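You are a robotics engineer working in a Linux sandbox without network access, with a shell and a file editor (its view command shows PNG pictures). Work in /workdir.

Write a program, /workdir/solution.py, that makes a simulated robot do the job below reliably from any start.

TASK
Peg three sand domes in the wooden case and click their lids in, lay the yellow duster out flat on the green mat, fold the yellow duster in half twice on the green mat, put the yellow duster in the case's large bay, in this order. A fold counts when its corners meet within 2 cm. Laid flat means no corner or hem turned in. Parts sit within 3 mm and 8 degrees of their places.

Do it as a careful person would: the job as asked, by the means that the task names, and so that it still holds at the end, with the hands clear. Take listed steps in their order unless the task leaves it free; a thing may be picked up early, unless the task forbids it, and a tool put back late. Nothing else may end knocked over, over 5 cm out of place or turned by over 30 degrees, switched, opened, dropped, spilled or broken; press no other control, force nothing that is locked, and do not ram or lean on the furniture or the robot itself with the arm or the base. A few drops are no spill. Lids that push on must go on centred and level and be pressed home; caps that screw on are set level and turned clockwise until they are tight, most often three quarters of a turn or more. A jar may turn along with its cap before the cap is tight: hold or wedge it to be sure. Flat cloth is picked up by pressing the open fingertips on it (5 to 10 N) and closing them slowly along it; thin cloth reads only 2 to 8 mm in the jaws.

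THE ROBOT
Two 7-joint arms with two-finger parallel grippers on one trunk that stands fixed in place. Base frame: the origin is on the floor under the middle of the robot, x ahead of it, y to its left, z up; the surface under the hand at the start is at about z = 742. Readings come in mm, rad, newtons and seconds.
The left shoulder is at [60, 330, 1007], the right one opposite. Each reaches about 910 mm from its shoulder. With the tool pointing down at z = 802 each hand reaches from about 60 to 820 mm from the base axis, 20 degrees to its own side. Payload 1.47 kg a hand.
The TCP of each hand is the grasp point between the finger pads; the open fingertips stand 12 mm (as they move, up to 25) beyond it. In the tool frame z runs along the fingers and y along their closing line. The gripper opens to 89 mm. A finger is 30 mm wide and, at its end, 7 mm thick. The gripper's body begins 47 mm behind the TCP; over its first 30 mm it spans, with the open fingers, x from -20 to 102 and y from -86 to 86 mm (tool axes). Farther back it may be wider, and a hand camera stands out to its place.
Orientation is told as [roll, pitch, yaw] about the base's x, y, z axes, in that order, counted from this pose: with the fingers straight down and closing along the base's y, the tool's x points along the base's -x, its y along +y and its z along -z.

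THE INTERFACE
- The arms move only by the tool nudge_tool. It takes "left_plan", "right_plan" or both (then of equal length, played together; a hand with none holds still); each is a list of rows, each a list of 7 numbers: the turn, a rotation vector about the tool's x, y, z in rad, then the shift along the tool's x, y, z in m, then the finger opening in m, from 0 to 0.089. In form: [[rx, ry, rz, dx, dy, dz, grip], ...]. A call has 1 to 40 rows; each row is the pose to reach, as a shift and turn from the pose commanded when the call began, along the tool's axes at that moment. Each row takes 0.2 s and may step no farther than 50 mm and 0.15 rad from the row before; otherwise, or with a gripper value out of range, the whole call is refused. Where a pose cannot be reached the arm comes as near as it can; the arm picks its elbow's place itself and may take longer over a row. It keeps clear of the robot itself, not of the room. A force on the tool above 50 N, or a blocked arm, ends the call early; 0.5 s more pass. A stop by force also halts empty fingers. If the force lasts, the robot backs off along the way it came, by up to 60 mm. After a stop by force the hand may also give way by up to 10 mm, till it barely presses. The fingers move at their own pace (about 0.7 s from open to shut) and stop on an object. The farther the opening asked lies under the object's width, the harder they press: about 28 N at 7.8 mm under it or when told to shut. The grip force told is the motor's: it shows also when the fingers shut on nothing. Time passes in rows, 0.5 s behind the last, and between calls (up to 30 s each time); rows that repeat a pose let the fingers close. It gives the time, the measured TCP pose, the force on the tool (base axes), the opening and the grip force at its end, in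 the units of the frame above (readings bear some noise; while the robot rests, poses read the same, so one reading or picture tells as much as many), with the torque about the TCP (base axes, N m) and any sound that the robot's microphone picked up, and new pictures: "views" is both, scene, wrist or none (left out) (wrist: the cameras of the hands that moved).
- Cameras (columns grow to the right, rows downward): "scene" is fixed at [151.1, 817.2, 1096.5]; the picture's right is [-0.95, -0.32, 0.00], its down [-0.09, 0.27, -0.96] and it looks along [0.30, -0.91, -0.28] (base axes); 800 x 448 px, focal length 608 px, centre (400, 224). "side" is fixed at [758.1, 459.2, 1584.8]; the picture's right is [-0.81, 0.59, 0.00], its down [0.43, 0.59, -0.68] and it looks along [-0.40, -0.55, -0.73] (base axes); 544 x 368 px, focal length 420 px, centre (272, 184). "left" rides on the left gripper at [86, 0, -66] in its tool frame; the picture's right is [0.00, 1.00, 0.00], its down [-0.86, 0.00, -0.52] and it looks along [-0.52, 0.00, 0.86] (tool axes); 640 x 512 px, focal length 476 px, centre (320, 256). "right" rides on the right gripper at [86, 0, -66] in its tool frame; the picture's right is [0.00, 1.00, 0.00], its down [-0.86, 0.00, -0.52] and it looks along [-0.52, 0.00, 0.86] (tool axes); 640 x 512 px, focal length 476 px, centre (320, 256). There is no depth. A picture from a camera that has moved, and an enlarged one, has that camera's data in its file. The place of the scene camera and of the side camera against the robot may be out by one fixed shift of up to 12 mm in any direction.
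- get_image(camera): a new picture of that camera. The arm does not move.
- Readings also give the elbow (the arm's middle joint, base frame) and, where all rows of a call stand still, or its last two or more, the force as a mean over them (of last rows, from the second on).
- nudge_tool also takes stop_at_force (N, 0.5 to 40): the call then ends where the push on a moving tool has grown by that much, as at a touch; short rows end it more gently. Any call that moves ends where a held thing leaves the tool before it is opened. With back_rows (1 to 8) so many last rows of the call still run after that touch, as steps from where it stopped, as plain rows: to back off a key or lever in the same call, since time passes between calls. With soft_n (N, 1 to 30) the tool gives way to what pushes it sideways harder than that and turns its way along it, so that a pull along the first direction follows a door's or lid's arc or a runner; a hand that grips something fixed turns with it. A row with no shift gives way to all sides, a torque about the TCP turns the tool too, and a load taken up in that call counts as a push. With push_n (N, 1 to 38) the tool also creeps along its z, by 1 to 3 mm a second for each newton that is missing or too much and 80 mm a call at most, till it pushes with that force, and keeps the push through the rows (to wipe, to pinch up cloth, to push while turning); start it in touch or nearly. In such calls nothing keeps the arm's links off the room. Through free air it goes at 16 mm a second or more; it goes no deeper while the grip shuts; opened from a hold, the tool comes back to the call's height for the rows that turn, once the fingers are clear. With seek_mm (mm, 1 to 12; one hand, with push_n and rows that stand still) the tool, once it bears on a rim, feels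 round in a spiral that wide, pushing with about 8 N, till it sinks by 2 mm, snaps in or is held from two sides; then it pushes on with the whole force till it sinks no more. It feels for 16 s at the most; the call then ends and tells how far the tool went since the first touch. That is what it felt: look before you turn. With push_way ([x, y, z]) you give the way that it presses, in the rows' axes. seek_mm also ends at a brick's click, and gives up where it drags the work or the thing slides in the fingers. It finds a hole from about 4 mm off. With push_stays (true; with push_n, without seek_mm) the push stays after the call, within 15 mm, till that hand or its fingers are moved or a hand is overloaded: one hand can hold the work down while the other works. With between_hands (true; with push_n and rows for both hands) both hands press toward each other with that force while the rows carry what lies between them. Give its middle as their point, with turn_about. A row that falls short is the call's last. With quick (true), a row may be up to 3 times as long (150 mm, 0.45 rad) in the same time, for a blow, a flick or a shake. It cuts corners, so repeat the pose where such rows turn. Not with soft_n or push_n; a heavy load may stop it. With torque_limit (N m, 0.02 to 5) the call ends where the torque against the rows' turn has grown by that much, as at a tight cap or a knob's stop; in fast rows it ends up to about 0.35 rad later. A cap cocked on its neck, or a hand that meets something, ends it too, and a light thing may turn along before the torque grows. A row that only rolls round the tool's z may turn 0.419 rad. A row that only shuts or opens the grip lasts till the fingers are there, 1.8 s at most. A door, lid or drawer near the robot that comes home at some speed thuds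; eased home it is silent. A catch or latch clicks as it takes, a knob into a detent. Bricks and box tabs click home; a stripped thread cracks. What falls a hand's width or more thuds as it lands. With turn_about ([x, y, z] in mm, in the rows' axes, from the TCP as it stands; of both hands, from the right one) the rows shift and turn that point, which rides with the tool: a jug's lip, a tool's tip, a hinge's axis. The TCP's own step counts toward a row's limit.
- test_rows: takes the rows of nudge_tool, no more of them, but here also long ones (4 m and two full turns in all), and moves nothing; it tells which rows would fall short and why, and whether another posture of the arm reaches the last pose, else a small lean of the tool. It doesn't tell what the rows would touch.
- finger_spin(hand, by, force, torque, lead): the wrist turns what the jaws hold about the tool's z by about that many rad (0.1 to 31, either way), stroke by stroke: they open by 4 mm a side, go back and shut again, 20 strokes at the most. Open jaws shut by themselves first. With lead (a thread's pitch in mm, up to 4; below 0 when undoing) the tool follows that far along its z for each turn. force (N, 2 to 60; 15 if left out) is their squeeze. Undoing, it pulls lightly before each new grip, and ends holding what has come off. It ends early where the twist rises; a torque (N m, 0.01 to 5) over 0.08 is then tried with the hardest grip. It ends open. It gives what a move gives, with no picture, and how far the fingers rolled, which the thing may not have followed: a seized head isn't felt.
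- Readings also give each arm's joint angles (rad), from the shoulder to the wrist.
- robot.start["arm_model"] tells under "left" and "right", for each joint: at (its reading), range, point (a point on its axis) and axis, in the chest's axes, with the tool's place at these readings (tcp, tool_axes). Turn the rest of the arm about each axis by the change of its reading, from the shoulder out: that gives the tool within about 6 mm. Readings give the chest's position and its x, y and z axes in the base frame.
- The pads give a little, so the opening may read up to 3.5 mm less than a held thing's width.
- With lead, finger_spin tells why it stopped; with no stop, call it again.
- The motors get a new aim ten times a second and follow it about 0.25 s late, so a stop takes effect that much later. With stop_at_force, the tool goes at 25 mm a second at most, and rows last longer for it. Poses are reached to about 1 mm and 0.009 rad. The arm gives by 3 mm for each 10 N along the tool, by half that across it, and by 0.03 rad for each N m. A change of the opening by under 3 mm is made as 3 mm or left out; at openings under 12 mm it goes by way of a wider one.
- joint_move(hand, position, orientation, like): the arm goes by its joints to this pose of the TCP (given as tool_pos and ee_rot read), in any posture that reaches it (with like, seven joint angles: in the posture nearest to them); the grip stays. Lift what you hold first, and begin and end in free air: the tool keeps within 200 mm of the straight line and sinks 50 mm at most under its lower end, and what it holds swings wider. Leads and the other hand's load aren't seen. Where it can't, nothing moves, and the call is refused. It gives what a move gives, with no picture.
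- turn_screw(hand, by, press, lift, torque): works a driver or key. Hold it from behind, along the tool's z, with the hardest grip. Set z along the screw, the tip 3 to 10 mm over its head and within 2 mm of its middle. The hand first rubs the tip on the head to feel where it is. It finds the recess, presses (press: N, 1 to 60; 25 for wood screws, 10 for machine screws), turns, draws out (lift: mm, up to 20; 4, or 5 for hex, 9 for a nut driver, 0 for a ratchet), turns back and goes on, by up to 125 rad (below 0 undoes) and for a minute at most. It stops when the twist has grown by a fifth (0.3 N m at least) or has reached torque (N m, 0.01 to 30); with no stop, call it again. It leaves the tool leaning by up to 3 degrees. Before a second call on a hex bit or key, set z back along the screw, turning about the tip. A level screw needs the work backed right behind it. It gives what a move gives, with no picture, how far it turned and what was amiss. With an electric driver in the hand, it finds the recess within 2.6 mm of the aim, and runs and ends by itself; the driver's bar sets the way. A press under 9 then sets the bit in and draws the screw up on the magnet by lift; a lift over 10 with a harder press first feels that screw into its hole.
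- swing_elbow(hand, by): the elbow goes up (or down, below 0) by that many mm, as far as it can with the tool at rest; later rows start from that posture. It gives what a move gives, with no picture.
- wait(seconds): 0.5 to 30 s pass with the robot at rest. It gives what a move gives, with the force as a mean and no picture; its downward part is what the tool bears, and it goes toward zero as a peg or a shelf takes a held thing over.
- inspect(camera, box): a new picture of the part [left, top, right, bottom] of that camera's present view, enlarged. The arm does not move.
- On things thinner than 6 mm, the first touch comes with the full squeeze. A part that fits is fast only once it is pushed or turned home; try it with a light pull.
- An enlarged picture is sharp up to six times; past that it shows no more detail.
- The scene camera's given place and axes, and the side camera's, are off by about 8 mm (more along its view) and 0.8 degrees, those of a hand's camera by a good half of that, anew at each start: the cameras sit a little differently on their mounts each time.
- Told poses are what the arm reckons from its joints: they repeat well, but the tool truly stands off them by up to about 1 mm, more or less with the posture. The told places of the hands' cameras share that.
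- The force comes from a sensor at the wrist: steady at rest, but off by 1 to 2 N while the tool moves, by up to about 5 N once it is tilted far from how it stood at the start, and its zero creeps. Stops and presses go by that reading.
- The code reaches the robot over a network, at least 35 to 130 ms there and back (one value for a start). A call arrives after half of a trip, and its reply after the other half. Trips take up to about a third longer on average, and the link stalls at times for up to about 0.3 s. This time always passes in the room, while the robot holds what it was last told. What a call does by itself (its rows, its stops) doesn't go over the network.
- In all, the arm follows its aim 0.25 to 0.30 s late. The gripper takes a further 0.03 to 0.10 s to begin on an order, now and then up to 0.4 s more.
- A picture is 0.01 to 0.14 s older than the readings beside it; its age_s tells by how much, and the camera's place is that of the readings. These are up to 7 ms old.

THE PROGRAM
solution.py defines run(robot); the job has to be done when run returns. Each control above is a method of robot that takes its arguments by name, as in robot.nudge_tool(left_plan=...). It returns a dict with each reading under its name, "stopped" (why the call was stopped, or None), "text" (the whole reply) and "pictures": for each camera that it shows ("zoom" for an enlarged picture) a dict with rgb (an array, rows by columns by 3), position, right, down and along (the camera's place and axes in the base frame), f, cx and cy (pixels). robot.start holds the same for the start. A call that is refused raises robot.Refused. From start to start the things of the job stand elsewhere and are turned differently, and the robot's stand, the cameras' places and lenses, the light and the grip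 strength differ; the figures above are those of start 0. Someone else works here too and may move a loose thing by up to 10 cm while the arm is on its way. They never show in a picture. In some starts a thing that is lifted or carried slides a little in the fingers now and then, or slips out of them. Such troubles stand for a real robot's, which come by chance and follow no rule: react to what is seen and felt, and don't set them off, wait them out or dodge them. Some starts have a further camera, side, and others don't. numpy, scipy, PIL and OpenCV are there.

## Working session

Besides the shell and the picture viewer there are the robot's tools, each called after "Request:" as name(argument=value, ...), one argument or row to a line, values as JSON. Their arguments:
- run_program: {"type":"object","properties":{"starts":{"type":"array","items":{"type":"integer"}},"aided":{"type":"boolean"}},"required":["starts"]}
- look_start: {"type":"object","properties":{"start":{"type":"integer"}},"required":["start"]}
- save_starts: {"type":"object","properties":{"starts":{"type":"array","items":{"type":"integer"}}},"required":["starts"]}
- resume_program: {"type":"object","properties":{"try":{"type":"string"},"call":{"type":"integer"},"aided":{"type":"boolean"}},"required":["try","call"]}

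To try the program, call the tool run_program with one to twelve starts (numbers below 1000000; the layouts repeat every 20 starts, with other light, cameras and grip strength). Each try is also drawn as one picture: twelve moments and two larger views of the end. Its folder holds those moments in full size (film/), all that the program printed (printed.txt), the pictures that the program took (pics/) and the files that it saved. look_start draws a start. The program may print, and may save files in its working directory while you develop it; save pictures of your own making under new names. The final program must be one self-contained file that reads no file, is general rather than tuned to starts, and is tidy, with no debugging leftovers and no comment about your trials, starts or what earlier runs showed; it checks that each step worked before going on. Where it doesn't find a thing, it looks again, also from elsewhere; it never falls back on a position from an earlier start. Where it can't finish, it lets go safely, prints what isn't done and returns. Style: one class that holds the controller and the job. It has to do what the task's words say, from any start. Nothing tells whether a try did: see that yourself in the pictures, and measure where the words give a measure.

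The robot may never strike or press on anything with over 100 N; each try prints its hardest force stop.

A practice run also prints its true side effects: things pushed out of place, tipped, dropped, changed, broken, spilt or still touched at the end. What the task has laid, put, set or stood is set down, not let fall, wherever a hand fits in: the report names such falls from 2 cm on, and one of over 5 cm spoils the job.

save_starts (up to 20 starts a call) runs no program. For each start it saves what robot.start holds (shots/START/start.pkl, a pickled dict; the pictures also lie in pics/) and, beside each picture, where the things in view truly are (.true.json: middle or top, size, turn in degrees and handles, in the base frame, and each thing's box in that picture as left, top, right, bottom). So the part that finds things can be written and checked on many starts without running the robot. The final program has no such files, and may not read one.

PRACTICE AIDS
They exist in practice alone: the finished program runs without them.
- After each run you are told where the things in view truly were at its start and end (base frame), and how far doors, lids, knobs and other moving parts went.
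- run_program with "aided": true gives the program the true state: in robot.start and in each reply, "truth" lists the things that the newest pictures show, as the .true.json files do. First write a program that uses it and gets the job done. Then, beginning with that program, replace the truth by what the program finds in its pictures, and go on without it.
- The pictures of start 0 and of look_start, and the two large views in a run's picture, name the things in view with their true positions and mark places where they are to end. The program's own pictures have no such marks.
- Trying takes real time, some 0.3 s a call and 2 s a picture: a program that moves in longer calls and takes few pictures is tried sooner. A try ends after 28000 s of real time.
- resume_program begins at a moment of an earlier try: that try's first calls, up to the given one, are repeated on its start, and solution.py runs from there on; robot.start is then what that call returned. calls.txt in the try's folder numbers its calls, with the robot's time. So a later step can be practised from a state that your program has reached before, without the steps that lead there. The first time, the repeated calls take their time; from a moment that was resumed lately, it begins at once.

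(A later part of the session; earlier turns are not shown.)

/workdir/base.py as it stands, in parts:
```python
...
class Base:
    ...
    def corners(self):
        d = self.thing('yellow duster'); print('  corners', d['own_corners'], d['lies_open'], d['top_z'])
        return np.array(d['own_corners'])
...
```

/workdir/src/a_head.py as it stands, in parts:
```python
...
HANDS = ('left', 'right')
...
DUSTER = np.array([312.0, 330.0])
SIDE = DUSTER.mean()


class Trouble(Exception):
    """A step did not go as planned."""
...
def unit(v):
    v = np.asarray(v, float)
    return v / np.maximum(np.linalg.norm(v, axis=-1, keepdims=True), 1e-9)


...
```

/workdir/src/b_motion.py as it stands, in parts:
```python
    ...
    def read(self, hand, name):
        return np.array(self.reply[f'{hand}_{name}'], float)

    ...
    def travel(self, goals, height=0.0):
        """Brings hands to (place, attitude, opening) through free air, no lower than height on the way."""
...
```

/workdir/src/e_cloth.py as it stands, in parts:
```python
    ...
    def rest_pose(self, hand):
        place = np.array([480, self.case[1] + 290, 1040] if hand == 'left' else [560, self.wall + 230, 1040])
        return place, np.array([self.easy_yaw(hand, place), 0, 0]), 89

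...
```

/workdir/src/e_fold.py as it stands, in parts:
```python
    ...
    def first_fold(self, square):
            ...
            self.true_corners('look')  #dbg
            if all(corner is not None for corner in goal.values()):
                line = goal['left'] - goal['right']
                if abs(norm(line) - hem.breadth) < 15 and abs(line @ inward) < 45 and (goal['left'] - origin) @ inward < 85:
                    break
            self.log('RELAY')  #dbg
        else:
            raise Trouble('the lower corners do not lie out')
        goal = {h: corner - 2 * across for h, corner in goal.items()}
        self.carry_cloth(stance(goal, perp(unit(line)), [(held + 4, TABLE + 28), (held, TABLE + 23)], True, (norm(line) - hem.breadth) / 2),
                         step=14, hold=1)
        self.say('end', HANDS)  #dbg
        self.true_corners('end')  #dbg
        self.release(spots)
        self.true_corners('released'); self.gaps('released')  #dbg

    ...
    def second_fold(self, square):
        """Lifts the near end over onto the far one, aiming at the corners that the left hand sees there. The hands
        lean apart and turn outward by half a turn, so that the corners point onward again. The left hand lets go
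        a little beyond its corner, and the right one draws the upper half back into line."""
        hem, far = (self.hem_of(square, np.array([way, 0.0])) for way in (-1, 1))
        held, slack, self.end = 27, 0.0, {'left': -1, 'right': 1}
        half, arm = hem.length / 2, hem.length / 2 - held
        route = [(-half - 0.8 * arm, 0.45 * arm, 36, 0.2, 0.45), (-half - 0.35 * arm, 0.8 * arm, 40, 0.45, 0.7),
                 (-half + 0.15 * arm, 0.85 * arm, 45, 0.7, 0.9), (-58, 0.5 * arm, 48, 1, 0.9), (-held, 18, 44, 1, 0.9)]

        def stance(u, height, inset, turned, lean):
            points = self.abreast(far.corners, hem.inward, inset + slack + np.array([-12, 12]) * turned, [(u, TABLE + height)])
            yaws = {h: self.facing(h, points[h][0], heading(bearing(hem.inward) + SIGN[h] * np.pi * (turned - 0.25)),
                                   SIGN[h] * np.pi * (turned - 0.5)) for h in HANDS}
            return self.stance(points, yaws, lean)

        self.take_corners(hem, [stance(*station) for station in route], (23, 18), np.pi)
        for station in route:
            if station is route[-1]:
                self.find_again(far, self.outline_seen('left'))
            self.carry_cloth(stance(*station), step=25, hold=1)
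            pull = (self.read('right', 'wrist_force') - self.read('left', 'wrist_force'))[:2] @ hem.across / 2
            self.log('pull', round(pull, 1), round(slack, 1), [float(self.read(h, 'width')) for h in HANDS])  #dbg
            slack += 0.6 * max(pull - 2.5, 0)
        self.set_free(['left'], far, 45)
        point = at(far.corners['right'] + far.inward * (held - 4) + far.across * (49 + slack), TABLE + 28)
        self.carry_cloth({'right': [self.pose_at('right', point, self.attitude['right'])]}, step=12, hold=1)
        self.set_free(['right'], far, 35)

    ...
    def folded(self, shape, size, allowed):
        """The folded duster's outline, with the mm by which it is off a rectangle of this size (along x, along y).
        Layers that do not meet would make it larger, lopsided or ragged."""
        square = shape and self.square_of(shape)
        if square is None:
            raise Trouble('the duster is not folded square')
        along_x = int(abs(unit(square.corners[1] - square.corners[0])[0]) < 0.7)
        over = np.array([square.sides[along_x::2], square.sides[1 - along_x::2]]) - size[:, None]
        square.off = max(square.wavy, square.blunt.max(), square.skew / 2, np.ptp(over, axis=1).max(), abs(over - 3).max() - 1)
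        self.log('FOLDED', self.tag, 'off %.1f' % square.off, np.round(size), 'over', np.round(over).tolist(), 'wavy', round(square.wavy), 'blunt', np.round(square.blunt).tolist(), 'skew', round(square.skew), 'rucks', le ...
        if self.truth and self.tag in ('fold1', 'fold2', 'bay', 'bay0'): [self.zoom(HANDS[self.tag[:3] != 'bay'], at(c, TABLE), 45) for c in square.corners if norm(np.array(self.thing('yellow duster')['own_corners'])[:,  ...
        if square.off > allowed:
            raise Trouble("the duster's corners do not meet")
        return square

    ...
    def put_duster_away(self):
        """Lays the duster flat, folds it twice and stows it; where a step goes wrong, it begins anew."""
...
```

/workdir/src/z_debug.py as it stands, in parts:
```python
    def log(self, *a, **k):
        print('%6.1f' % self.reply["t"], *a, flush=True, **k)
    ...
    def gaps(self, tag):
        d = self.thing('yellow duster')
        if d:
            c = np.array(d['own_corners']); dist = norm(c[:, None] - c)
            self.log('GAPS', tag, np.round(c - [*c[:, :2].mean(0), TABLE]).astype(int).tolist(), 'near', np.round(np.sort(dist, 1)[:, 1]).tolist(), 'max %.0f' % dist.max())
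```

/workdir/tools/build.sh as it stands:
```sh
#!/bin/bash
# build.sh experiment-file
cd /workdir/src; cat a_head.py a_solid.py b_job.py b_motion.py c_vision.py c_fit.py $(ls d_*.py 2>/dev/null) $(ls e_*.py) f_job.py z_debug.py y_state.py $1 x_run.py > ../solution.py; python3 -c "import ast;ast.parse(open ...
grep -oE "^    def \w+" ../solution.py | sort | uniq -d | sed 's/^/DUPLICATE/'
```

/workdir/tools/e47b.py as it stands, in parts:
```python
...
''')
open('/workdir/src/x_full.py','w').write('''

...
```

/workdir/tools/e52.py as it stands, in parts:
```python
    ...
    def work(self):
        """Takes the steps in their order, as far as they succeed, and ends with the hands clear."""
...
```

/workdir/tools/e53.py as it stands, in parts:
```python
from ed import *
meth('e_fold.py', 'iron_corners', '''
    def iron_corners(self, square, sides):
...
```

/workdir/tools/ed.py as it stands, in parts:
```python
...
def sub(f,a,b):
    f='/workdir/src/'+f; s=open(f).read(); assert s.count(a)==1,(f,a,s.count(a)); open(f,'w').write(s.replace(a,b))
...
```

View /workdir/tmp/a.png

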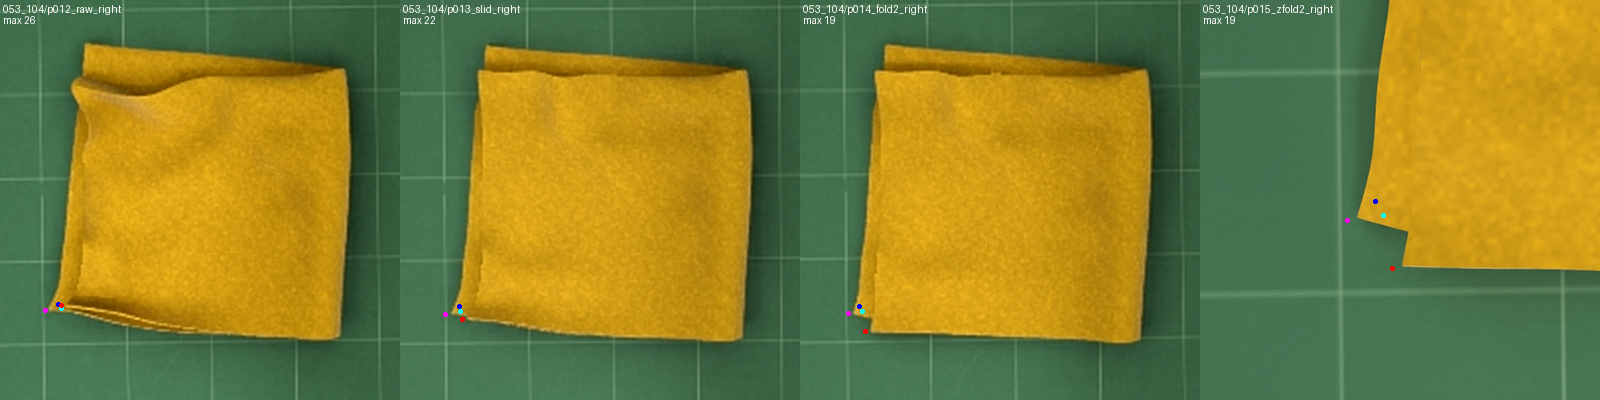

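```bash
cd /workdir; cat > tools/e54.py <<'E'
from ed import *
sub('a_head.py', "SIDE = DUSTER.mean()\n", "SIDE = DUSTER.mean()\n# The first fold's upper layer is laid this much ahead, since it is the inner one in the second and so gains length.\nLEAD = 5.0\n")
sub('e_fold.py', "corner - 2 * across for", "corner - LEAD * across for")
sub('e_fold.py', "(49 + slack)", "(42 + slack)")
sub('e_fold.py', '''        along_x = int(abs(unit(square.corners[1] - square.corners[0])[0]) < 0.7)
        over = np.array([square.sides[along_x::2], square.sides[1 - along_x::2]]) - size[:, None]
        square.off = max(square.wavy, square.blunt.max(), square.skew / 2, np.ptp(over, axis=1).max(), abs(over - 3).max() - 1)
''', '''        over = np.roll(square.sides, -square.corners.sum(1).argmax()) - np.tile(size, 2) - [LEAD, 0, 0, 0]
        square.off = max(square.wavy, square.blunt.max(), square.skew / 2, abs(over[:2] - over[2:]).max(), abs(over - 3).max() - 1)
''')
open('/workdir/src/x_full.py','w').write('''
    MODE = dict(smooth=0.025, allow=(9.5, 20, 20), limit=1350)

    def test(self):
        self.mode['smooth'] = (0.025, 0.012)[int(abs(self.read('left', 'tool_pos')[0]) * 10) % 2]
        self.log('MODE', self.mode)
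        self.work()
        self.log('FINISHED'); self.gaps('final')
        while self.truth and all(self.lidded) and self.reply['t'] < self.mode['limit'] - 330:
            self.put_duster_away()
            self.log('FINISHED'); self.gaps('final')
            self.travel({h: self.rest_pose(h) for h in HANDS}, 860)
''')
E
python3 tools/e54.py; tools/build.sh x_full.py; SHOW="FOLD TROU" timeout 300 python3 tools/mockall.py 4 | cut -c1-150; cp -r src src_054
```

```text
===== 4 [390.0, 50.0, 754.0]
FOLDED fold1 off 6.0 [312. 165.] over [-4.0, 3.0, 1.0, 3.0] wavy 1 blunt [2.0, 2.0, 1.0, 2.0] skew 0 rucks 0
FOLDED raw off 5.0 [156. 165.] over [1.0, 3.0, 6.0, 3.0] wavy 1 blunt [2.0, 2.0, 1.0, 2.0] skew 0 rucks 0
FOLDED slid off 5.0 [156. 165.] over [1.0, 3.0, 6.0, 3.0] wavy 1 blunt [2.0, 1.0, 2.0, 2.0] skew 0 rucks 0
FOLDED fold2 off 5.0 [156. 165.] over [1.0, 3.0, 6.0, 3.0] wavy 1 blunt [2.0, 1.0, 2.0, 2.0] skew 0 rucks 0
FOLDED bay0 off 6.5 [156. 165.] over [-5.0, -3.0, 1.0, -3.0] wavy 1 blunt [1.0, 2.0, 1.0, 1.0] skew 0 rucks 0
FOLDED bay off 6.5 [156. 165.] over [-5.0, -3.0, 1.0, -3.0] wavy 1 blunt [1.0, 1.0, 1.0, 1.0] skew 0 rucks 0
None cpu 13 margin 229 t 337
```

Request:
run_program(
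  starts=[140,142,144,146,148,151,153,154,155,156,158,159],
  aided=true,
)

```text
start 140: the program ran to its end; ended at 1350 s after 808 calls; force stops 0; side effects: duster is still touched; picture: runs/054_start140/film.png
truly, at the start (base frame, mm): collared sand dome middle [306.0, 269.0, 768.0], turned -93.0 degrees; collared sand dome middle [374.0, 266.0, 768.0], turned -93.0 degrees; collared sand dome middle [450.0, 255.0, 768.0], turned -39.0 degrees; cast lid middle [303.0, 211.0, 756.0], turned -93.0 degrees; cast lid middle [246.0, 292.0, 748.0], turned -35.0 degrees; cast lid middle [448.0, 198.0, 756.0], turned -23.0 degrees; yellow duster middle [467.0, -279.0, 761.0], its own corners [[425.0, -302.0, 743.0], [341.0, -322.0, 744.0], [506.0, -220.0, 775.0], [587.0, -269.0, 743.0]], 21% lying open; green mat top [591.0, 10.0, 742.0], turned -90.0 degrees; case's large bay top [427.0, 50.0, 748.0], turned -90.0 degrees; wooden case middle [390.0, 50.0, 754.0], turned -90.0 degrees; dome board middle [372.0, 242.0, 746.0], turned -93.0 degrees
truly, at the end (base frame, mm): collared sand dome middle [278.0, 119.0, 766.0], turned -99.0 degrees; collared sand dome middle [278.0, -17.0, 766.0], turned -81.0 degrees; collared sand dome middle [278.0, 50.0, 766.0], turned 39.0 degrees; cast lid middle [278.0, 50.0, 785.0], turned -64.0 degrees; cast lid middle [278.0, -17.0, 785.0], turned -19.0 degrees; cast lid middle [278.0, 119.0, 785.0], turned -10.0 degrees; yellow duster middle [533.0, -281.0, 748.0], its own corners [[691.0, -205.0, 747.0], [699.0, -213.0, 751.0], [387.0, -236.0, 797.0], [380.0, -231.0, 767.0]], 45% lying open; green mat top [591.0, 10.0, 742.0], turned -90.0 degrees; case's large bay top [427.0, 50.0,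 748.0], turned -90.0 degrees; wooden case middle [390.0, 50.0, 754.0], turned -90.0 degrees
real 4318

start 142: the program ran to its end; ended at 1352 s after 763 calls; force stops 0; side effects: none; picture: runs/054_start142/film.png
truly, at the start (base frame, mm): collared sand dome middle [261.0, 416.0, 765.0], turned 168.0 degrees; collared sand dome middle [332.0, 307.0, 768.0], turned 1.0 degrees; collared sand dome middle [414.0, 415.0, 766.0], turned -168.0 degrees; cast lid middle [261.0, 273.0, 748.0], turned 48.0 degrees; cast lid middle [338.0, 418.0, 748.0], turned -129.0 degrees; cast lid middle [398.0, 358.0, 756.0], turned 4.0 degrees; yellow duster middle [512.0, -211.0, 762.0], its own corners [[482.0, -251.0, 743.0], [385.0, -237.0, 751.0], [594.0, -178.0, 758.0], [651.0, -202.0, 743.0]], 25% lying open; green mat top [592.0, 110.0, 742.0], turned -90.0 degrees; case's large bay top [427.0, 150.0, 748.0], turned -90.0 degrees; folded red t-shirt middle [340.0, 863.0, 771.0], turned 1.0 degrees; folded red t-shirt middle [347.0, 872.0, 750.0], turned -1.0 degrees; wooden case middle [390.0, 150.0, 754.0], turned -90.0 degrees; dome board middle [355.0, 350.0, 746.0], turned -90.0 degrees
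truly, at the end (base frame, mm): collared sand dome middle [279.0, 81.0, 766.0], turned 71.0 degrees; collared sand dome middle [278.0, 216.0, 766.0], turned 7.0 degrees; collared sand dome middle [279.0, 148.0, 766.0], turned 132.0 degrees; cast lid middle [278.0, 216.0, 786.0], turned 101.0 degrees; cast lid middle [279.0, 81.0, 785.0], turned 144.0 degrees; cast lid middle [278.0, 148.0, 786.0], turned -2.0 degrees; yellow duster middle [560.0, -222.0, 745.0], its own corners [[723.0, -67.0, 751.0], [719.0, -371.0, 753.0], [402.0, -377.0, 750.0], [419.0, -91.0, 766.0]], 94% lying open; green mat top [592.0, 110.0, 742.0], turned -90.0 degrees; case's large bay top [428.0, 149.0, 748.0], turned -90.0 degrees; dome board middle [354.0, 362.0, 746.0], turned -90.0 degrees; wooden case middle [391.0, 149.0, 754.0], turned -90.0 degrees
real 3954

start 144: the program ran to its end; ended at 1353 s after 805 calls; force stops 0; side effects: none; picture: runs/054_start144/film.png
truly, at the start (base frame, mm): collared sand dome middle [256.0, 309.0, 765.0], turned -124.0 degrees; collared sand dome middle [355.0, 274.0, 768.0], turned -90.0 degrees; collared sand dome middle [469.0, 269.0, 765.0], turned -32.0 degrees; cast lid middle [312.0, 216.0, 756.0], turned -46.0 degrees; cast lid middle [251.0, 188.0, 748.0], turned 120.0 degrees; cast lid middle [352.0, 224.0, 756.0], turned 47.0 degrees; yellow duster middle [535.0, -333.0, 761.0], its own corners [[525.0, -357.0, 743.0], [410.0, -370.0, 752.0], [497.0, -377.0, 743.0], [664.0, -325.0, 743.0]], 30% lying open; green mat top [591.0, 10.0, 742.0], turned -90.0 degrees; case's large bay top [427.0, 50.0, 748.0], turned -90.0 degrees; wooden case middle [390.0, 50.0, 754.0], turned -90.0 degrees; dome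 board middle [355.0, 250.0, 746.0], turned -90.0 degrees
truly, at the end (base frame, mm): collared sand dome middle [278.0, -18.0, 766.0], turned -82.0 degrees; collared sand dome middle [278.0, 50.0, 766.0], turned -84.0 degrees; collared sand dome middle [278.0, 118.0, 766.0], turned -30.0 degrees; cast lid middle [278.0, 118.0, 785.0], turned -21.0 degrees; cast lid middle [278.0, -18.0, 785.0], turned -156.0 degrees; cast lid middle [278.0, 50.0, 785.0], turned 62.0 degrees; yellow duster middle [500.0, -247.0, 745.0], its own corners [[345.0, -181.0, 743.0], [649.0, -182.0, 743.0], [653.0, -179.0, 745.0], [358.0, -167.0, 752.0]], 45% lying open; green mat top [591.0, 10.0, 742.0], turned -90.0 degrees; case's large bay top [427.0, 50.0, 748.0], turned -90.0 degrees; dome board middle [355.0, 262.0, 746.0], turned -90.0 degrees; wooden case middle [390.0, 50.0, 754.0], turned -90.0 degrees
real 4118

start 146: the program ran to its end; ended at 1268 s after 1024 calls; force stops 0; side effects: none; picture: runs/054_start146/film.png
truly, at the start (base frame, mm): collared sand dome middle [291.0, 217.0, 765.0], turned -77.0 degrees; collared sand dome middle [404.0, 271.0, 765.0], turned -145.0 degrees; collared sand dome middle [472.0, 227.0, 768.0], turned -88.0 degrees; cast lid middle [310.0, 173.0, 756.0], turned 99.0 degrees; cast lid middle [364.0, 158.0, 756.0], turned 11.0 degrees; cast lid middle [473.0, 169.0, 756.0], turned -38.0 degrees; yellow duster middle [587.0, -358.0, 763.0], its own corners [[587.0, -390.0, 743.0], [489.0, -436.0, 747.0], [576.0, -362.0, 795.0], [721.0, -345.0, 743.0]], 26% lying open; green mat top [642.0, -40.0, 742.0], turned -90.0 degrees; case's large bay top [477.0, 0.0, 748.0], turned -90.0 degrees; wooden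 case middle [440.0, 0.0, 754.0], turned -90.0 degrees; dome board middle [404.0, 201.0, 746.0], turned -88.0 degrees
truly, at the end (base frame, mm): collared sand dome middle [328.0, -69.0, 766.0], turned -48.0 degrees; collared sand dome middle [328.0, 67.0, 766.0], turned -129.0 degrees; collared sand dome middle [328.0, -1.0, 766.0], turned -99.0 degrees; cast lid middle [329.0, -68.0, 788.0], turned 163.0 degrees; cast lid middle [560.0, 171.0, 748.0], turned 20.0 degrees; cast lid middle [328.0, -1.0, 785.0], turned -13.0 degrees; yellow duster middle [587.0, -358.0, 763.0], its own corners [[587.0, -390.0, 743.0], [489.0, -436.0, 747.0], [576.0, -362.0, 795.0], [721.0, -345.0, 743.0]], 26% lying open; green mat top [642.0, -40.0, 742.0], turned -90.0 degrees; case's large bay top [477.0, -1.0, 748.0], turned -90.0 degrees; dome board middle [404.0, 201.0, 746.0], turned -88.0 degrees; wooden case middle [440.0, -1.0, 754.0], turned -90.0 degrees
real 2173

start 148: the program ran to its end; ended at 1352 s after 817 calls; force stops 0; side effects: none; picture: runs/054_start148/film.png
truly, at the start (base frame, mm): collared sand dome middle [346.0, 409.0, 765.0], turned 88.0 degrees; collared sand dome middle [567.0, 324.0, 765.0], turned 72.0 degrees; collared sand dome middle [571.0, 417.0, 765.0], turned -78.0 degrees; cast lid middle [408.0, 417.0, 756.0], turned -79.0 degrees; cast lid middle [447.0, 359.0, 756.0], turned 50.0 degrees; cast lid middle [375.0, 369.0, 756.0], turned -39.0 degrees; yellow duster middle [593.0, -212.0, 764.0], its own corners [[590.0, -225.0, 743.0], [477.0, -233.0, 745.0], [559.0, -245.0, 794.0], [713.0, -229.0, 743.0]], 27% lying open; green mat top [691.0, 110.0, 742.0], turned -90.0 degrees; case's large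 bay top [527.0, 150.0, 748.0], turned -90.0 degrees; dome board middle [459.0, 377.0, 746.0], turned -96.0 degrees; wooden case middle [490.0, 150.0, 754.0], turned -90.0 degrees
truly, at the end (base frame, mm): collared sand dome middle [361.0, 63.0, 766.0], turned 55.0 degrees; collared sand dome middle [374.0, 199.0, 766.0], turned 55.0 degrees; collared sand dome middle [368.0, 131.0, 766.0], turned -107.0 degrees; cast lid middle [361.0, 63.0, 785.0], turned -99.0 degrees; cast lid middle [374.0, 199.0, 785.0], turned 40.0 degrees; cast lid middle [368.0, 131.0, 785.0], turned -49.0 degrees; yellow duster middle [553.0, -69.0, 754.0], its own corners [[620.0, -10.0, 767.0], [575.0, -41.0, 801.0], [626.0, -6.0, 773.0], [617.0, -16.0, 772.0]], 23% lying open; green mat top [691.0, 110.0, 742.0], turned -90.0 degrees; case's large bay top [516.0, 116.0, 748.0], turned -96.0 degrees; dome board middle [459.0, 377.0, 746.0], turned -96.0 degrees; wooden case middle [479.0, 120.0, 754.0], turned -96.0 degrees
real 3911

start 151: the program ran to its end; ended at 1351 s after 776 calls; force stops 0; side effects: duster is still touched; picture: runs/054_start151/film.png
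truly, at the start (base frame, mm): collared sand dome middle [433.0, 450.0, 765.0], turned 34.0 degrees; collared sand dome middle [548.0, 441.0, 768.0], turned -93.0 degrees; collared sand dome middle [615.0, 465.0, 768.0], turned 93.0 degrees; cast lid middle [523.0, 385.0, 756.0], turned 25.0 degrees; cast lid middle [542.0, 339.0, 748.0], turned -48.0 degrees; cast lid middle [438.0, 399.0, 749.0], turned 108.0 degrees; yellow duster middle [601.0, -155.0, 763.0], its own corners [[566.0, -184.0, 743.0], [510.0, -121.0, 755.0], [673.0, -129.0, 764.0], [690.0, -229.0, 743.0]], 21% lying open; green mat top [741.0, 160.0, 742.0], turned -90.0 degrees; case's large bay top [577.0, 200.0, 748.0], turned -90.0 degrees; wooden case middle [540.0, 200.0, 754.0], turned -90.0 degrees; dome board middle [546.0, 417.0, 746.0], turned -93.0 degrees
truly, at the end (base frame, mm): collared sand dome middle [428.0, 200.0, 766.0], turned -1.0 degrees; collared sand dome middle [429.0, 132.0, 766.0], turned -104.0 degrees; collared sand dome middle [428.0, 268.0, 766.0], turned 87.0 degrees; yellow duster middle [627.0, -152.0, 745.0], its own corners [[768.0, -330.0, 743.0], [783.0, -38.0, 743.0], [505.0, 27.0, 749.0], [457.0, -262.0, 743.0]], 93% lying open; green mat top [741.0, 160.0, 742.0], turned -90.0 degrees; case's large bay top [578.0, 200.0, 748.0], turned -90.0 degrees; dome board middle [546.0, 417.0, 746.0], turned -93.0 degrees; wooden case middle [541.0, 200.0, 754.0], turned -90.0 degrees
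real 3917

start 153: the program ran to its end; ended at 1040 s after 645 calls; force stops 1, the hardest at 50 N; side effects: none; picture: runs/054_start153/film.png
truly, at the start (base frame, mm): collared sand dome middle [369.0, 291.0, 768.0], turned 6.0 degrees; collared sand dome middle [368.0, 217.0, 768.0], turned -101.0 degrees; collared sand dome middle [553.0, 291.0, 768.0], turned 117.0 degrees; cast lid middle [561.0, 212.0, 749.0], turned 26.0 degrees; cast lid middle [471.0, 174.0, 748.0], turned -125.0 degrees; cast lid middle [434.0, 319.0, 748.0], turned 56.0 degrees; yellow duster middle [544.0, -340.0, 763.0], its own corners [[526.0, -365.0, 743.0], [427.0, -418.0, 757.0], [511.0, -357.0, 796.0], [676.0, -335.0, 744.0]], 28% lying open; green mat top [691.0, 10.0, 742.0], turned -90.0 degrees; case's large bay top [527.0, 50.0, 748.0], turned -90.0 degrees; wooden case middle [490.0, 50.0, 754.0], turned -90.0 degrees; dome board middle [455.0, 250.0, 746.0], turned -90.0 degrees
truly, at the end (base frame, mm): collared sand dome middle [378.0, 50.0, 766.0], turned 12.0 degrees; collared sand dome middle [378.0, -18.0, 766.0], turned -56.0 degrees; collared sand dome middle [378.0, 118.0, 766.0], turned 123.0 degrees; cast lid middle [378.0, 50.0, 785.0], turned 50.0 degrees; cast lid middle [378.0, 118.0, 785.0], turned -169.0 degrees; cast lid middle [378.0, -18.0, 785.0], turned 146.0 degrees; yellow duster middle [527.0, 50.0, 753.0], its own corners [[610.0, 124.0, 750.0], [609.0, 118.0, 749.0], [605.0, 123.0, 752.0], [612.0, 117.0, 751.0]], 26% lying open; green mat top [691.0, 10.0, 742.0], turned -90.0 degrees; case's large bay top [527.0, 50.0, 748.0], turned -90.0 degrees; dome board middle [455.0, 262.0, 746.0], turned -90.0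 degrees; wooden case middle [490.0, 50.0, 754.0], turned -90.0 degrees
real 2841

start 154: the program ran to its end; ended at 1352 s after 757 calls; force stops 2, the hardest at 50 N; side effects: none; picture: runs/054_start154/film.png
truly, at the start (base frame, mm): collared sand dome middle [322.0, 415.0, 768.0], turned 32.0 degrees; collared sand dome middle [407.0, 455.0, 768.0], turned -103.0 degrees; collared sand dome middle [477.0, 461.0, 768.0], turned -165.0 degrees; cast lid middle [353.0, 363.0, 756.0], turned -76.0 degrees; cast lid middle [437.0, 394.0, 756.0], turned -95.0 degrees; cast lid middle [384.0, 370.0, 756.0], turned 140.0 degrees; yellow duster middle [510.0, -151.0, 764.0], its own corners [[468.0, -158.0, 743.0], [391.0, -103.0, 759.0], [561.0, -107.0, 791.0], [617.0, -221.0, 743.0]], 20% lying open; green mat top [641.0, 160.0, 742.0], turned -90.0 degrees; case's large bay top [477.0, 200.0, 748.0], turned -90.0 degrees; wooden case middle [440.0, 200.0, 754.0], turned -90.0 degrees; dome board middle [411.0, 412.0, 746.0], turned -76.0 degrees
truly, at the end (base frame, mm): collared sand dome middle [532.0, 91.0, 766.0], turned -9.0 degrees; collared sand dome middle [510.0, 156.0, 766.0], turned -109.0 degrees; collared sand dome middle [488.0, 220.0, 766.0], turned -144.0 degrees; cast lid middle [532.0, 91.0, 785.0], turned -67.0 degrees; cast lid middle [510.0, 156.0, 785.0], turned -87.0 degrees; cast lid middle [488.0, 220.0, 785.0], turned 133.0 degrees; yellow duster middle [618.0, -69.0, 760.0], its own corners [[562.0, -168.0, 772.0], [545.0, -107.0, 785.0], [666.0, -54.0, 781.0], [659.0, -22.0, 752.0]], 23% lying open; green mat top [641.0, 160.0, 742.0], turned -90.0 degrees; case's large bay top [651.0, 204.0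, 748.0], turned -71.0 degrees; dome board middle [411.0, 412.0, 746.0], turned -76.0 degrees; wooden case middle [616.0, 192.0, 754.0], turned -71.0 degrees
real 4132

start 155: the program ran to its end; ended at 1352 s after 802 calls; force stops 0; side effects: duster is still touched; picture: runs/054_start155/film.png
truly, at the start (base frame, mm): collared sand dome middle [395.0, 416.0, 766.0], turned 166.0 degrees; collared sand dome middle [481.0, 464.0, 766.0], turned 143.0 degrees; collared sand dome middle [575.0, 468.0, 765.0], turned -86.0 degrees; cast lid middle [458.0, 404.0, 756.0], turned 141.0 degrees; cast lid middle [447.0, 355.0, 756.0], turned 84.0 degrees; cast lid middle [511.0, 337.0, 748.0], turned -168.0 degrees; yellow duster middle [564.0, -160.0, 766.0], its own corners [[537.0, -170.0, 743.0], [448.0, -146.0, 765.0], [583.0, -103.0, 779.0], [711.0, -194.0, 743.0]], 23% lying open; green mat top [741.0, 160.0, 742.0], turned -90.0 degrees; case's large bay top [577.0, 200.0, 748.0], turned -90.0 degrees; wooden case middle [540.0, 200.0, 754.0], turned -90.0 degrees; dome board middle [505.0, 400.0, 746.0], turned -90.0 degrees
truly, at the end (base frame, mm): collared sand dome middle [428.0, 132.0, 766.0], turned 149.0 degrees; collared sand dome middle [428.0, 200.0, 766.0], turned 62.0 degrees; collared sand dome middle [428.0, 268.0, 766.0], turned -120.0 degrees; cast lid middle [428.0, 268.0, 785.0], turned 125.0 degrees; cast lid middle [428.0, 200.0, 785.0], turned 79.0 degrees; cast lid middle [428.0, 132.0, 785.0], turned 106.0 degrees; yellow duster middle [440.0, -126.0, 751.0], its own corners [[440.0, 48.0, 748.0], [435.0, 23.0, 750.0], [500.0, -216.0, 751.0], [490.0, -224.0, 743.0]], 32% lying open; green mat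 top [741.0, 160.0, 742.0], turned -90.0 degrees; case's large bay top [577.0, 200.0, 748.0], turned -90.0 degrees; wooden case middle [540.0, 200.0, 754.0], turned -90.0 degrees; dome board middle [506.0, 411.0, 746.0], turned -92.0 degrees
real 3883

start 156: the program ran to its end; ended at 1238 s after 746 calls; force stops 0; side effects: none; picture: runs/054_start156/film.png
truly, at the start (base frame, mm): collared sand dome middle [353.0, 412.0, 765.0], turned -12.0 degrees; collared sand dome middle [494.0, 421.0, 765.0], turned 83.0 degrees; collared sand dome middle [574.0, 385.0, 765.0], turned 27.0 degrees; cast lid middle [347.0, 313.0, 748.0], turned -37.0 degrees; cast lid middle [462.0, 278.0, 748.0], turned -108.0 degrees; cast lid middle [554.0, 304.0, 756.0], turned 1.0 degrees; yellow duster middle [577.0, -243.0, 763.0], its own corners [[565.0, -259.0, 743.0], [457.0, -271.0, 753.0], [519.0, -285.0, 777.0], [701.0, -265.0, 744.0]], 30% lying open; green mat top [691.0, 110.0, 742.0], turned -90.0 degrees; case's large bay top [527.0, 150.0, 748.0], turned -90.0 degrees; dome board middle [459.0, 356.0, 746.0], turned -94.0 degrees; wooden case middle [490.0, 150.0, 754.0], turned -90.0 degrees
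truly, at the end (base frame, mm): collared sand dome middle [378.0, 82.0, 766.0], turned 4.0 degrees; collared sand dome middle [378.0, 150.0, 766.0], turned -1.0 degrees; collared sand dome middle [378.0, 218.0, 766.0], turned 42.0 degrees; cast lid middle [378.0, 150.0, 785.0], turned -36.0 degrees; cast lid middle [378.0, 82.0, 785.0], turned -170.0 degrees; cast lid middle [378.0, 218.0, 786.0], turned 7.0 degrees; yellow duster middle [528.0, 152.0, 753.0], its own corners [[595.0, 240.0, 755.0], [599.0, 234.0, 757.0], [607.0, 229.0, 750.0], [606.0, 224.0, 749.0]], 26% lying open; green mat top [691.0, 110.0, 742.0], turned -90.0 degrees; case's large bay top [527.0, 150.0, 748.0], turned -90.0 degrees; dome board middle [459.0, 356.0, 746.0], turned -94.0 degrees; wooden case middle [490.0, 150.0, 754.0], turned -90.0 degrees
real 3564

start 158: the program ran to its end; ended at 260 s after 174 calls; force stops 0; side effects: none; picture: runs/054_start158/film.png
truly, at the start (base frame, mm): collared sand dome middle [399.0, 456.0, 765.0], turned -59.0 degrees; collared sand dome middle [609.0, 467.0, 765.0], turned -2.0 degrees; collared sand dome middle [622.0, 389.0, 765.0], turned -3.0 degrees; cast lid middle [505.0, 428.0, 756.0], turned -121.0 degrees; cast lid middle [411.0, 362.0, 756.0], turned 144.0 degrees; cast lid middle [529.0, 362.0, 756.0], turned 41.0 degrees; yellow duster middle [659.0, -152.0, 763.0], its own corners [[630.0, -166.0, 743.0], [532.0, -184.0, 762.0], [629.0, -158.0, 798.0], [790.0, -129.0, 743.0]], 24% lying open; green mat top [741.0, 160.0, 742.0], turned -90.0 degrees; case's large bay top [577.0, 200.0, 748.0], turned -90.0 degrees; dome board middle [508.0, 406.0, 746.0], turned -94.0 degrees; wooden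 case middle [540.0, 200.0, 754.0], turned -90.0 degrees
truly, at the end (base frame, mm): collared sand dome middle [428.0, 132.0, 766.0], turned -80.0 degrees; collared sand dome middle [698.0, 557.0, 762.0], turned 109.0 degrees; collared sand dome middle [428.0, 200.0, 766.0], turned -11.0 degrees; cast lid middle [505.0, 428.0, 756.0], turned -121.0 degrees; cast lid middle [411.0, 362.0, 756.0], turned 144.0 degrees; cast lid middle [529.0, 362.0, 756.0], turned 41.0 degrees; yellow duster middle [659.0, -152.0, 763.0], its own corners [[630.0, -166.0, 743.0], [532.0, -184.0, 762.0], [629.0, -158.0, 798.0], [790.0, -129.0, 743.0]], 24% lying open; green mat top [741.0, 160.0, 742.0], turned -90.0 degrees; case's large bay top [577.0, 200.0, 748.0], turned -90.0 degrees; dome board middle [508.0, 406.0, 746.0], turned -94.0 degrees; wooden case middle [540.0, 200.0, 754.0], turned -90.0 degrees
real 528

start 159: the program ran to its end; ended at 1352 s after 808 calls; force stops 0; side effects: duster is still touched; picture: runs/054_start159/film.png
truly, at the start (base frame, mm): collared sand dome middle [252.0, 276.0, 768.0], turned -88.0 degrees; collared sand dome middle [320.0, 278.0, 768.0], turned -88.0 degrees; collared sand dome middle [402.0, 323.0, 766.0], turned 36.0 degrees; cast lid middle [375.0, 251.0, 756.0], turned -58.0 degrees; cast lid middle [341.0, 236.0, 756.0], turned -151.0 degrees; cast lid middle [433.0, 176.0, 749.0], turned 117.0 degrees; yellow duster middle [475.0, -291.0, 766.0], its own corners [[445.0, -295.0, 743.0], [360.0, -302.0, 761.0], [527.0, -279.0, 771.0], [586.0, -325.0, 743.0]], 19% lying open; green mat top [591.0, 10.0, 742.0], turned -90.0 degrees; case's large bay top [427.0, 50.0, 748.0], turned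 -90.0 degrees; wooden case middle [390.0, 50.0, 754.0], turned -90.0 degrees; dome board middle [321.0, 254.0, 746.0], turned -88.0 degrees
truly, at the end (base frame, mm): collared sand dome middle [278.0, 118.0, 766.0], turned -116.0 degrees; collared sand dome middle [278.0, 50.0, 766.0], turned -71.0 degrees; collared sand dome middle [278.0, -18.0, 766.0], turned 39.0 degrees; cast lid middle [278.0, 118.0, 785.0], turned -41.0 degrees; cast lid middle [278.0, 50.0, 785.0], turned -146.0 degrees; cast lid middle [278.0, -18.0, 785.0], turned -147.0 degrees; yellow duster middle [486.0, -303.0, 744.0], its own corners [[641.0, -134.0, 743.0], [325.0, -138.0, 743.0], [333.0, -480.0, 743.0], [647.0, -463.0, 743.0]], 99% lying open; green mat top [591.0, 10.0, 742.0], turned -90.0 degrees; case's large bay top [427.0, 50.0, 748.0], turned -90.0 degrees; wooden case middle [390.0, 50.0, 754.0], turned -90.0 degrees; dome board middle [321.0, 254.0, 746.0], turned -88.0 degrees
real 4046
```

```bash
cd /workdir; for d in runs/053_start1[45]* runs/054*; do [ -f $d/log.txt ] || continue; echo "== $d"; grep "MODE\|STEP\|FLAT\|TROUBLE\|FINISHED\|Not done\|Error\|RELAY\|MISS astr" $d/log.txt | sed "s/{'smooth': //; s/, 'allow.*//; s/; the commanded.*//; s/STEP \(....\).*/\1/" | cut -c1-70 | tr '\n' '|' | sed 's/  */ /g'; echo; done
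```

```text
== runs/054_start140
 0.0 MODE 0.025| 0.0 find| 26.4 peg | 154.8 clic| 289.0 flat| 554.2 FLAT| 576.5 RELAY| 588.7 RELAY| 588.7 TROUBLE! the lower corners do not lie out| 635.2 FLAT| 832.3 FINISHED|1033.9 FLAT|1099.2 TROUBLE! the duster's corners do not meet|1177.2 FLAT|1201.3 RELAY|1214.5 RELAY|1214.5 TROUBLE! the lower corners do not lie out|1275.1 FLAT| if r['t'] > self.mode.get('limit', 1e9): raise KeyError('time limi|KeyError: 'time limit'|
== runs/054_start142
 0.0 MODE 0.012| 0.0 find| 27.1 peg | 179.8 clic| 474.3 flat| 763.1 FLAT| 972.9 FINISHED|1175.5 TROUBLE a pinch missed| if r['t'] > self.mode.get('limit', 1e9): raise KeyError('time limi|KeyError: 'time limit'|
== runs/054_start144
 0.0 MODE 0.025| 0.0 find| 19.5 peg | 146.7 clic| 301.1 flat| 554.5 FLAT| 626.3 MISS astride right 1.6| 775.4 FINISHED|1283.3 FLAT| if r['t'] > self.mode.get('limit', 1e9): raise KeyError('time limi|KeyError: 'time limit'|
== runs/054_start146
 0.0 MODE 0.012| 0.0 find| 30.3 peg | 195.4 clic| 333.3 TROUBLE a lid does not go in| 413.6 TROUBLE a lid does not go in| 541.6 TROUBLE a lid does not go in| 619.6 TROUBLE a lid does not go in| 698.9 TROUBLE a lid does not go in| 777.2 TROUBLE a lid does not go in| 857.2 TROUBLE a lid does not go in| 935.7 TROUBLE a lid does not go in|1015.0 TROUBLE a lid does not go in|1094.2 TROUBLE a lid does not go in|1173.8 TROUBLE a lid does not go in|1254.5 TROUBLE a lid does not go in|Not done: click the lids in; flatten, fold and stow the duster (2 of 3|1267.6 FINISHED|
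== runs/054_start148
 0.0 MODE 0.025| 0.0 find| 23.1 peg | 153.3 clic| 301.2 flat|1127.6 FLAT|1314.7 MISS astride right 0.0|1325.9 MISS astride right 0.0|1340.1 TROUBLE! stopped in row 3 (right hand): the held thing left the| if r['t'] > self.mode.get('limit', 1e9): raise KeyError('time limi|KeyError: 'time limit'|
== runs/054_start151
 0.0 MODE 0.012| 0.0 find| 22.4 peg | 172.4 clic| 402.8 flat| 650.1 FLAT| 729.0 MISS astride right 0.0| 883.8 FINISHED|1085.5 FLAT|1171.6 TROUBLE! the duster's corners do not meet| if r['t'] > self.mode.get('limit', 1e9): raise KeyError('time limi|KeyError: 'time limit'|
== runs/054_start153
 0.0 MODE 0.025| 0.0 find| 19.0 peg | 143.7 clic| 407.1 flat| 548.0 FLAT| 629.5 TROUBLE! the duster's corners do not meet| 668.9 TROUBLE stopped in row 2 (left hand): the force on the tool pas| 821.5 FLAT| 890.9 MISS astride right 1.6|1040.4 FINISHED|
== runs/054_start154
 0.0 MODE 0.025| 0.0 find| 23.6 peg | 166.2 clic| 315.7 flat| 445.5 FLAT| 656.4 TROUBLE! the duster's corners do not meet|1078.1 FLAT|1093.2 TROUBLE! stopped in row 3 (right hand): the held thing left the|1125.2 TROUBLE stopped in row 3 (left hand): the held thing left the t|1161.6 TROUBLE stopped in row 14 (right hand): the force on the tool p|1183.0 TROUBLE stopped in row 13 (right hand): the held thing left the|1213.5 TROUBLE stopped in row 5 (right hand): the held thing left the |1233.1 TROUBLE stopped in row 11 (right hand): the held thing left the|1258.1 TROUBLE stopped in row 11 (right hand): the held thing left the|1283.1 TROUBLE stopped in row 12 (right hand): the held thing left the|1302.4 TROUBLE stopped in row 13 (right hand): the held thing left the|1318.8 TROUBLE stopped in row 7 (right hand): the force on the tool pa|1349.8 TROUBLE stopped in row 13 (right hand): the held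 thing left the| if r['t'] > self.mode.get('limit', 1e9): raise KeyError('time limi|KeyError: 'time limit'|
== runs/054_start155
 0.0 MODE 0.025| 0.0 find| 22.3 peg | 151.5 clic| 312.3 flat| 495.8 FLAT| 576.9 TROUBLE! the duster's corners do not meet|1130.3 FLAT|1275.0 TROUBLE! the duster's corners do not meet| if r['t'] > self.mode.get('limit', 1e9): raise KeyError('time limi|KeyError: 'time limit'|
== runs/054_start156
 0.0 MODE 0.012| 0.0 find| 23.1 peg | 150.2 clic| 390.9 flat| 676.7 FLAT| 760.6 MISS astride right 0.0| 771.8 MISS astride right 0.0| 787.3 TROUBLE! stopped in row 8 (right hand): the held thing left the|1001.3 FLAT|1237.5 FINISHED|
== runs/054_start158
 0.0 MODE 0.012| 0.0 find| 21.8 peg | 49.1 TROUBLE stopped in row 13 (left hand): the held thing left the | 75.0 TROUBLE stopped in row 1 (left hand): the held thing left the t| 98.6 TROUBLE stopped in row 3 (left hand): the held thing left the t|Not done: peg the domes; click the lids in; flatten, fold and stow the| 259.5 FINISHED|
== runs/054_start159
 0.0 MODE 0.012| 0.0 find| 26.3 peg | 154.2 clic| 366.2 flat| 511.4 FLAT| 554.4 TROUBLE! the duster's corners do not meet| 646.6 FLAT| 847.5 FINISHED|1026.7 FLAT|1049.7 RELAY|1062.3 RELAY|1062.3 TROUBLE! the lower corners do not lie out| if r['t'] > self.mode.get('limit', 1e9): raise KeyError('time limi|KeyError: 'time limit'|
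```

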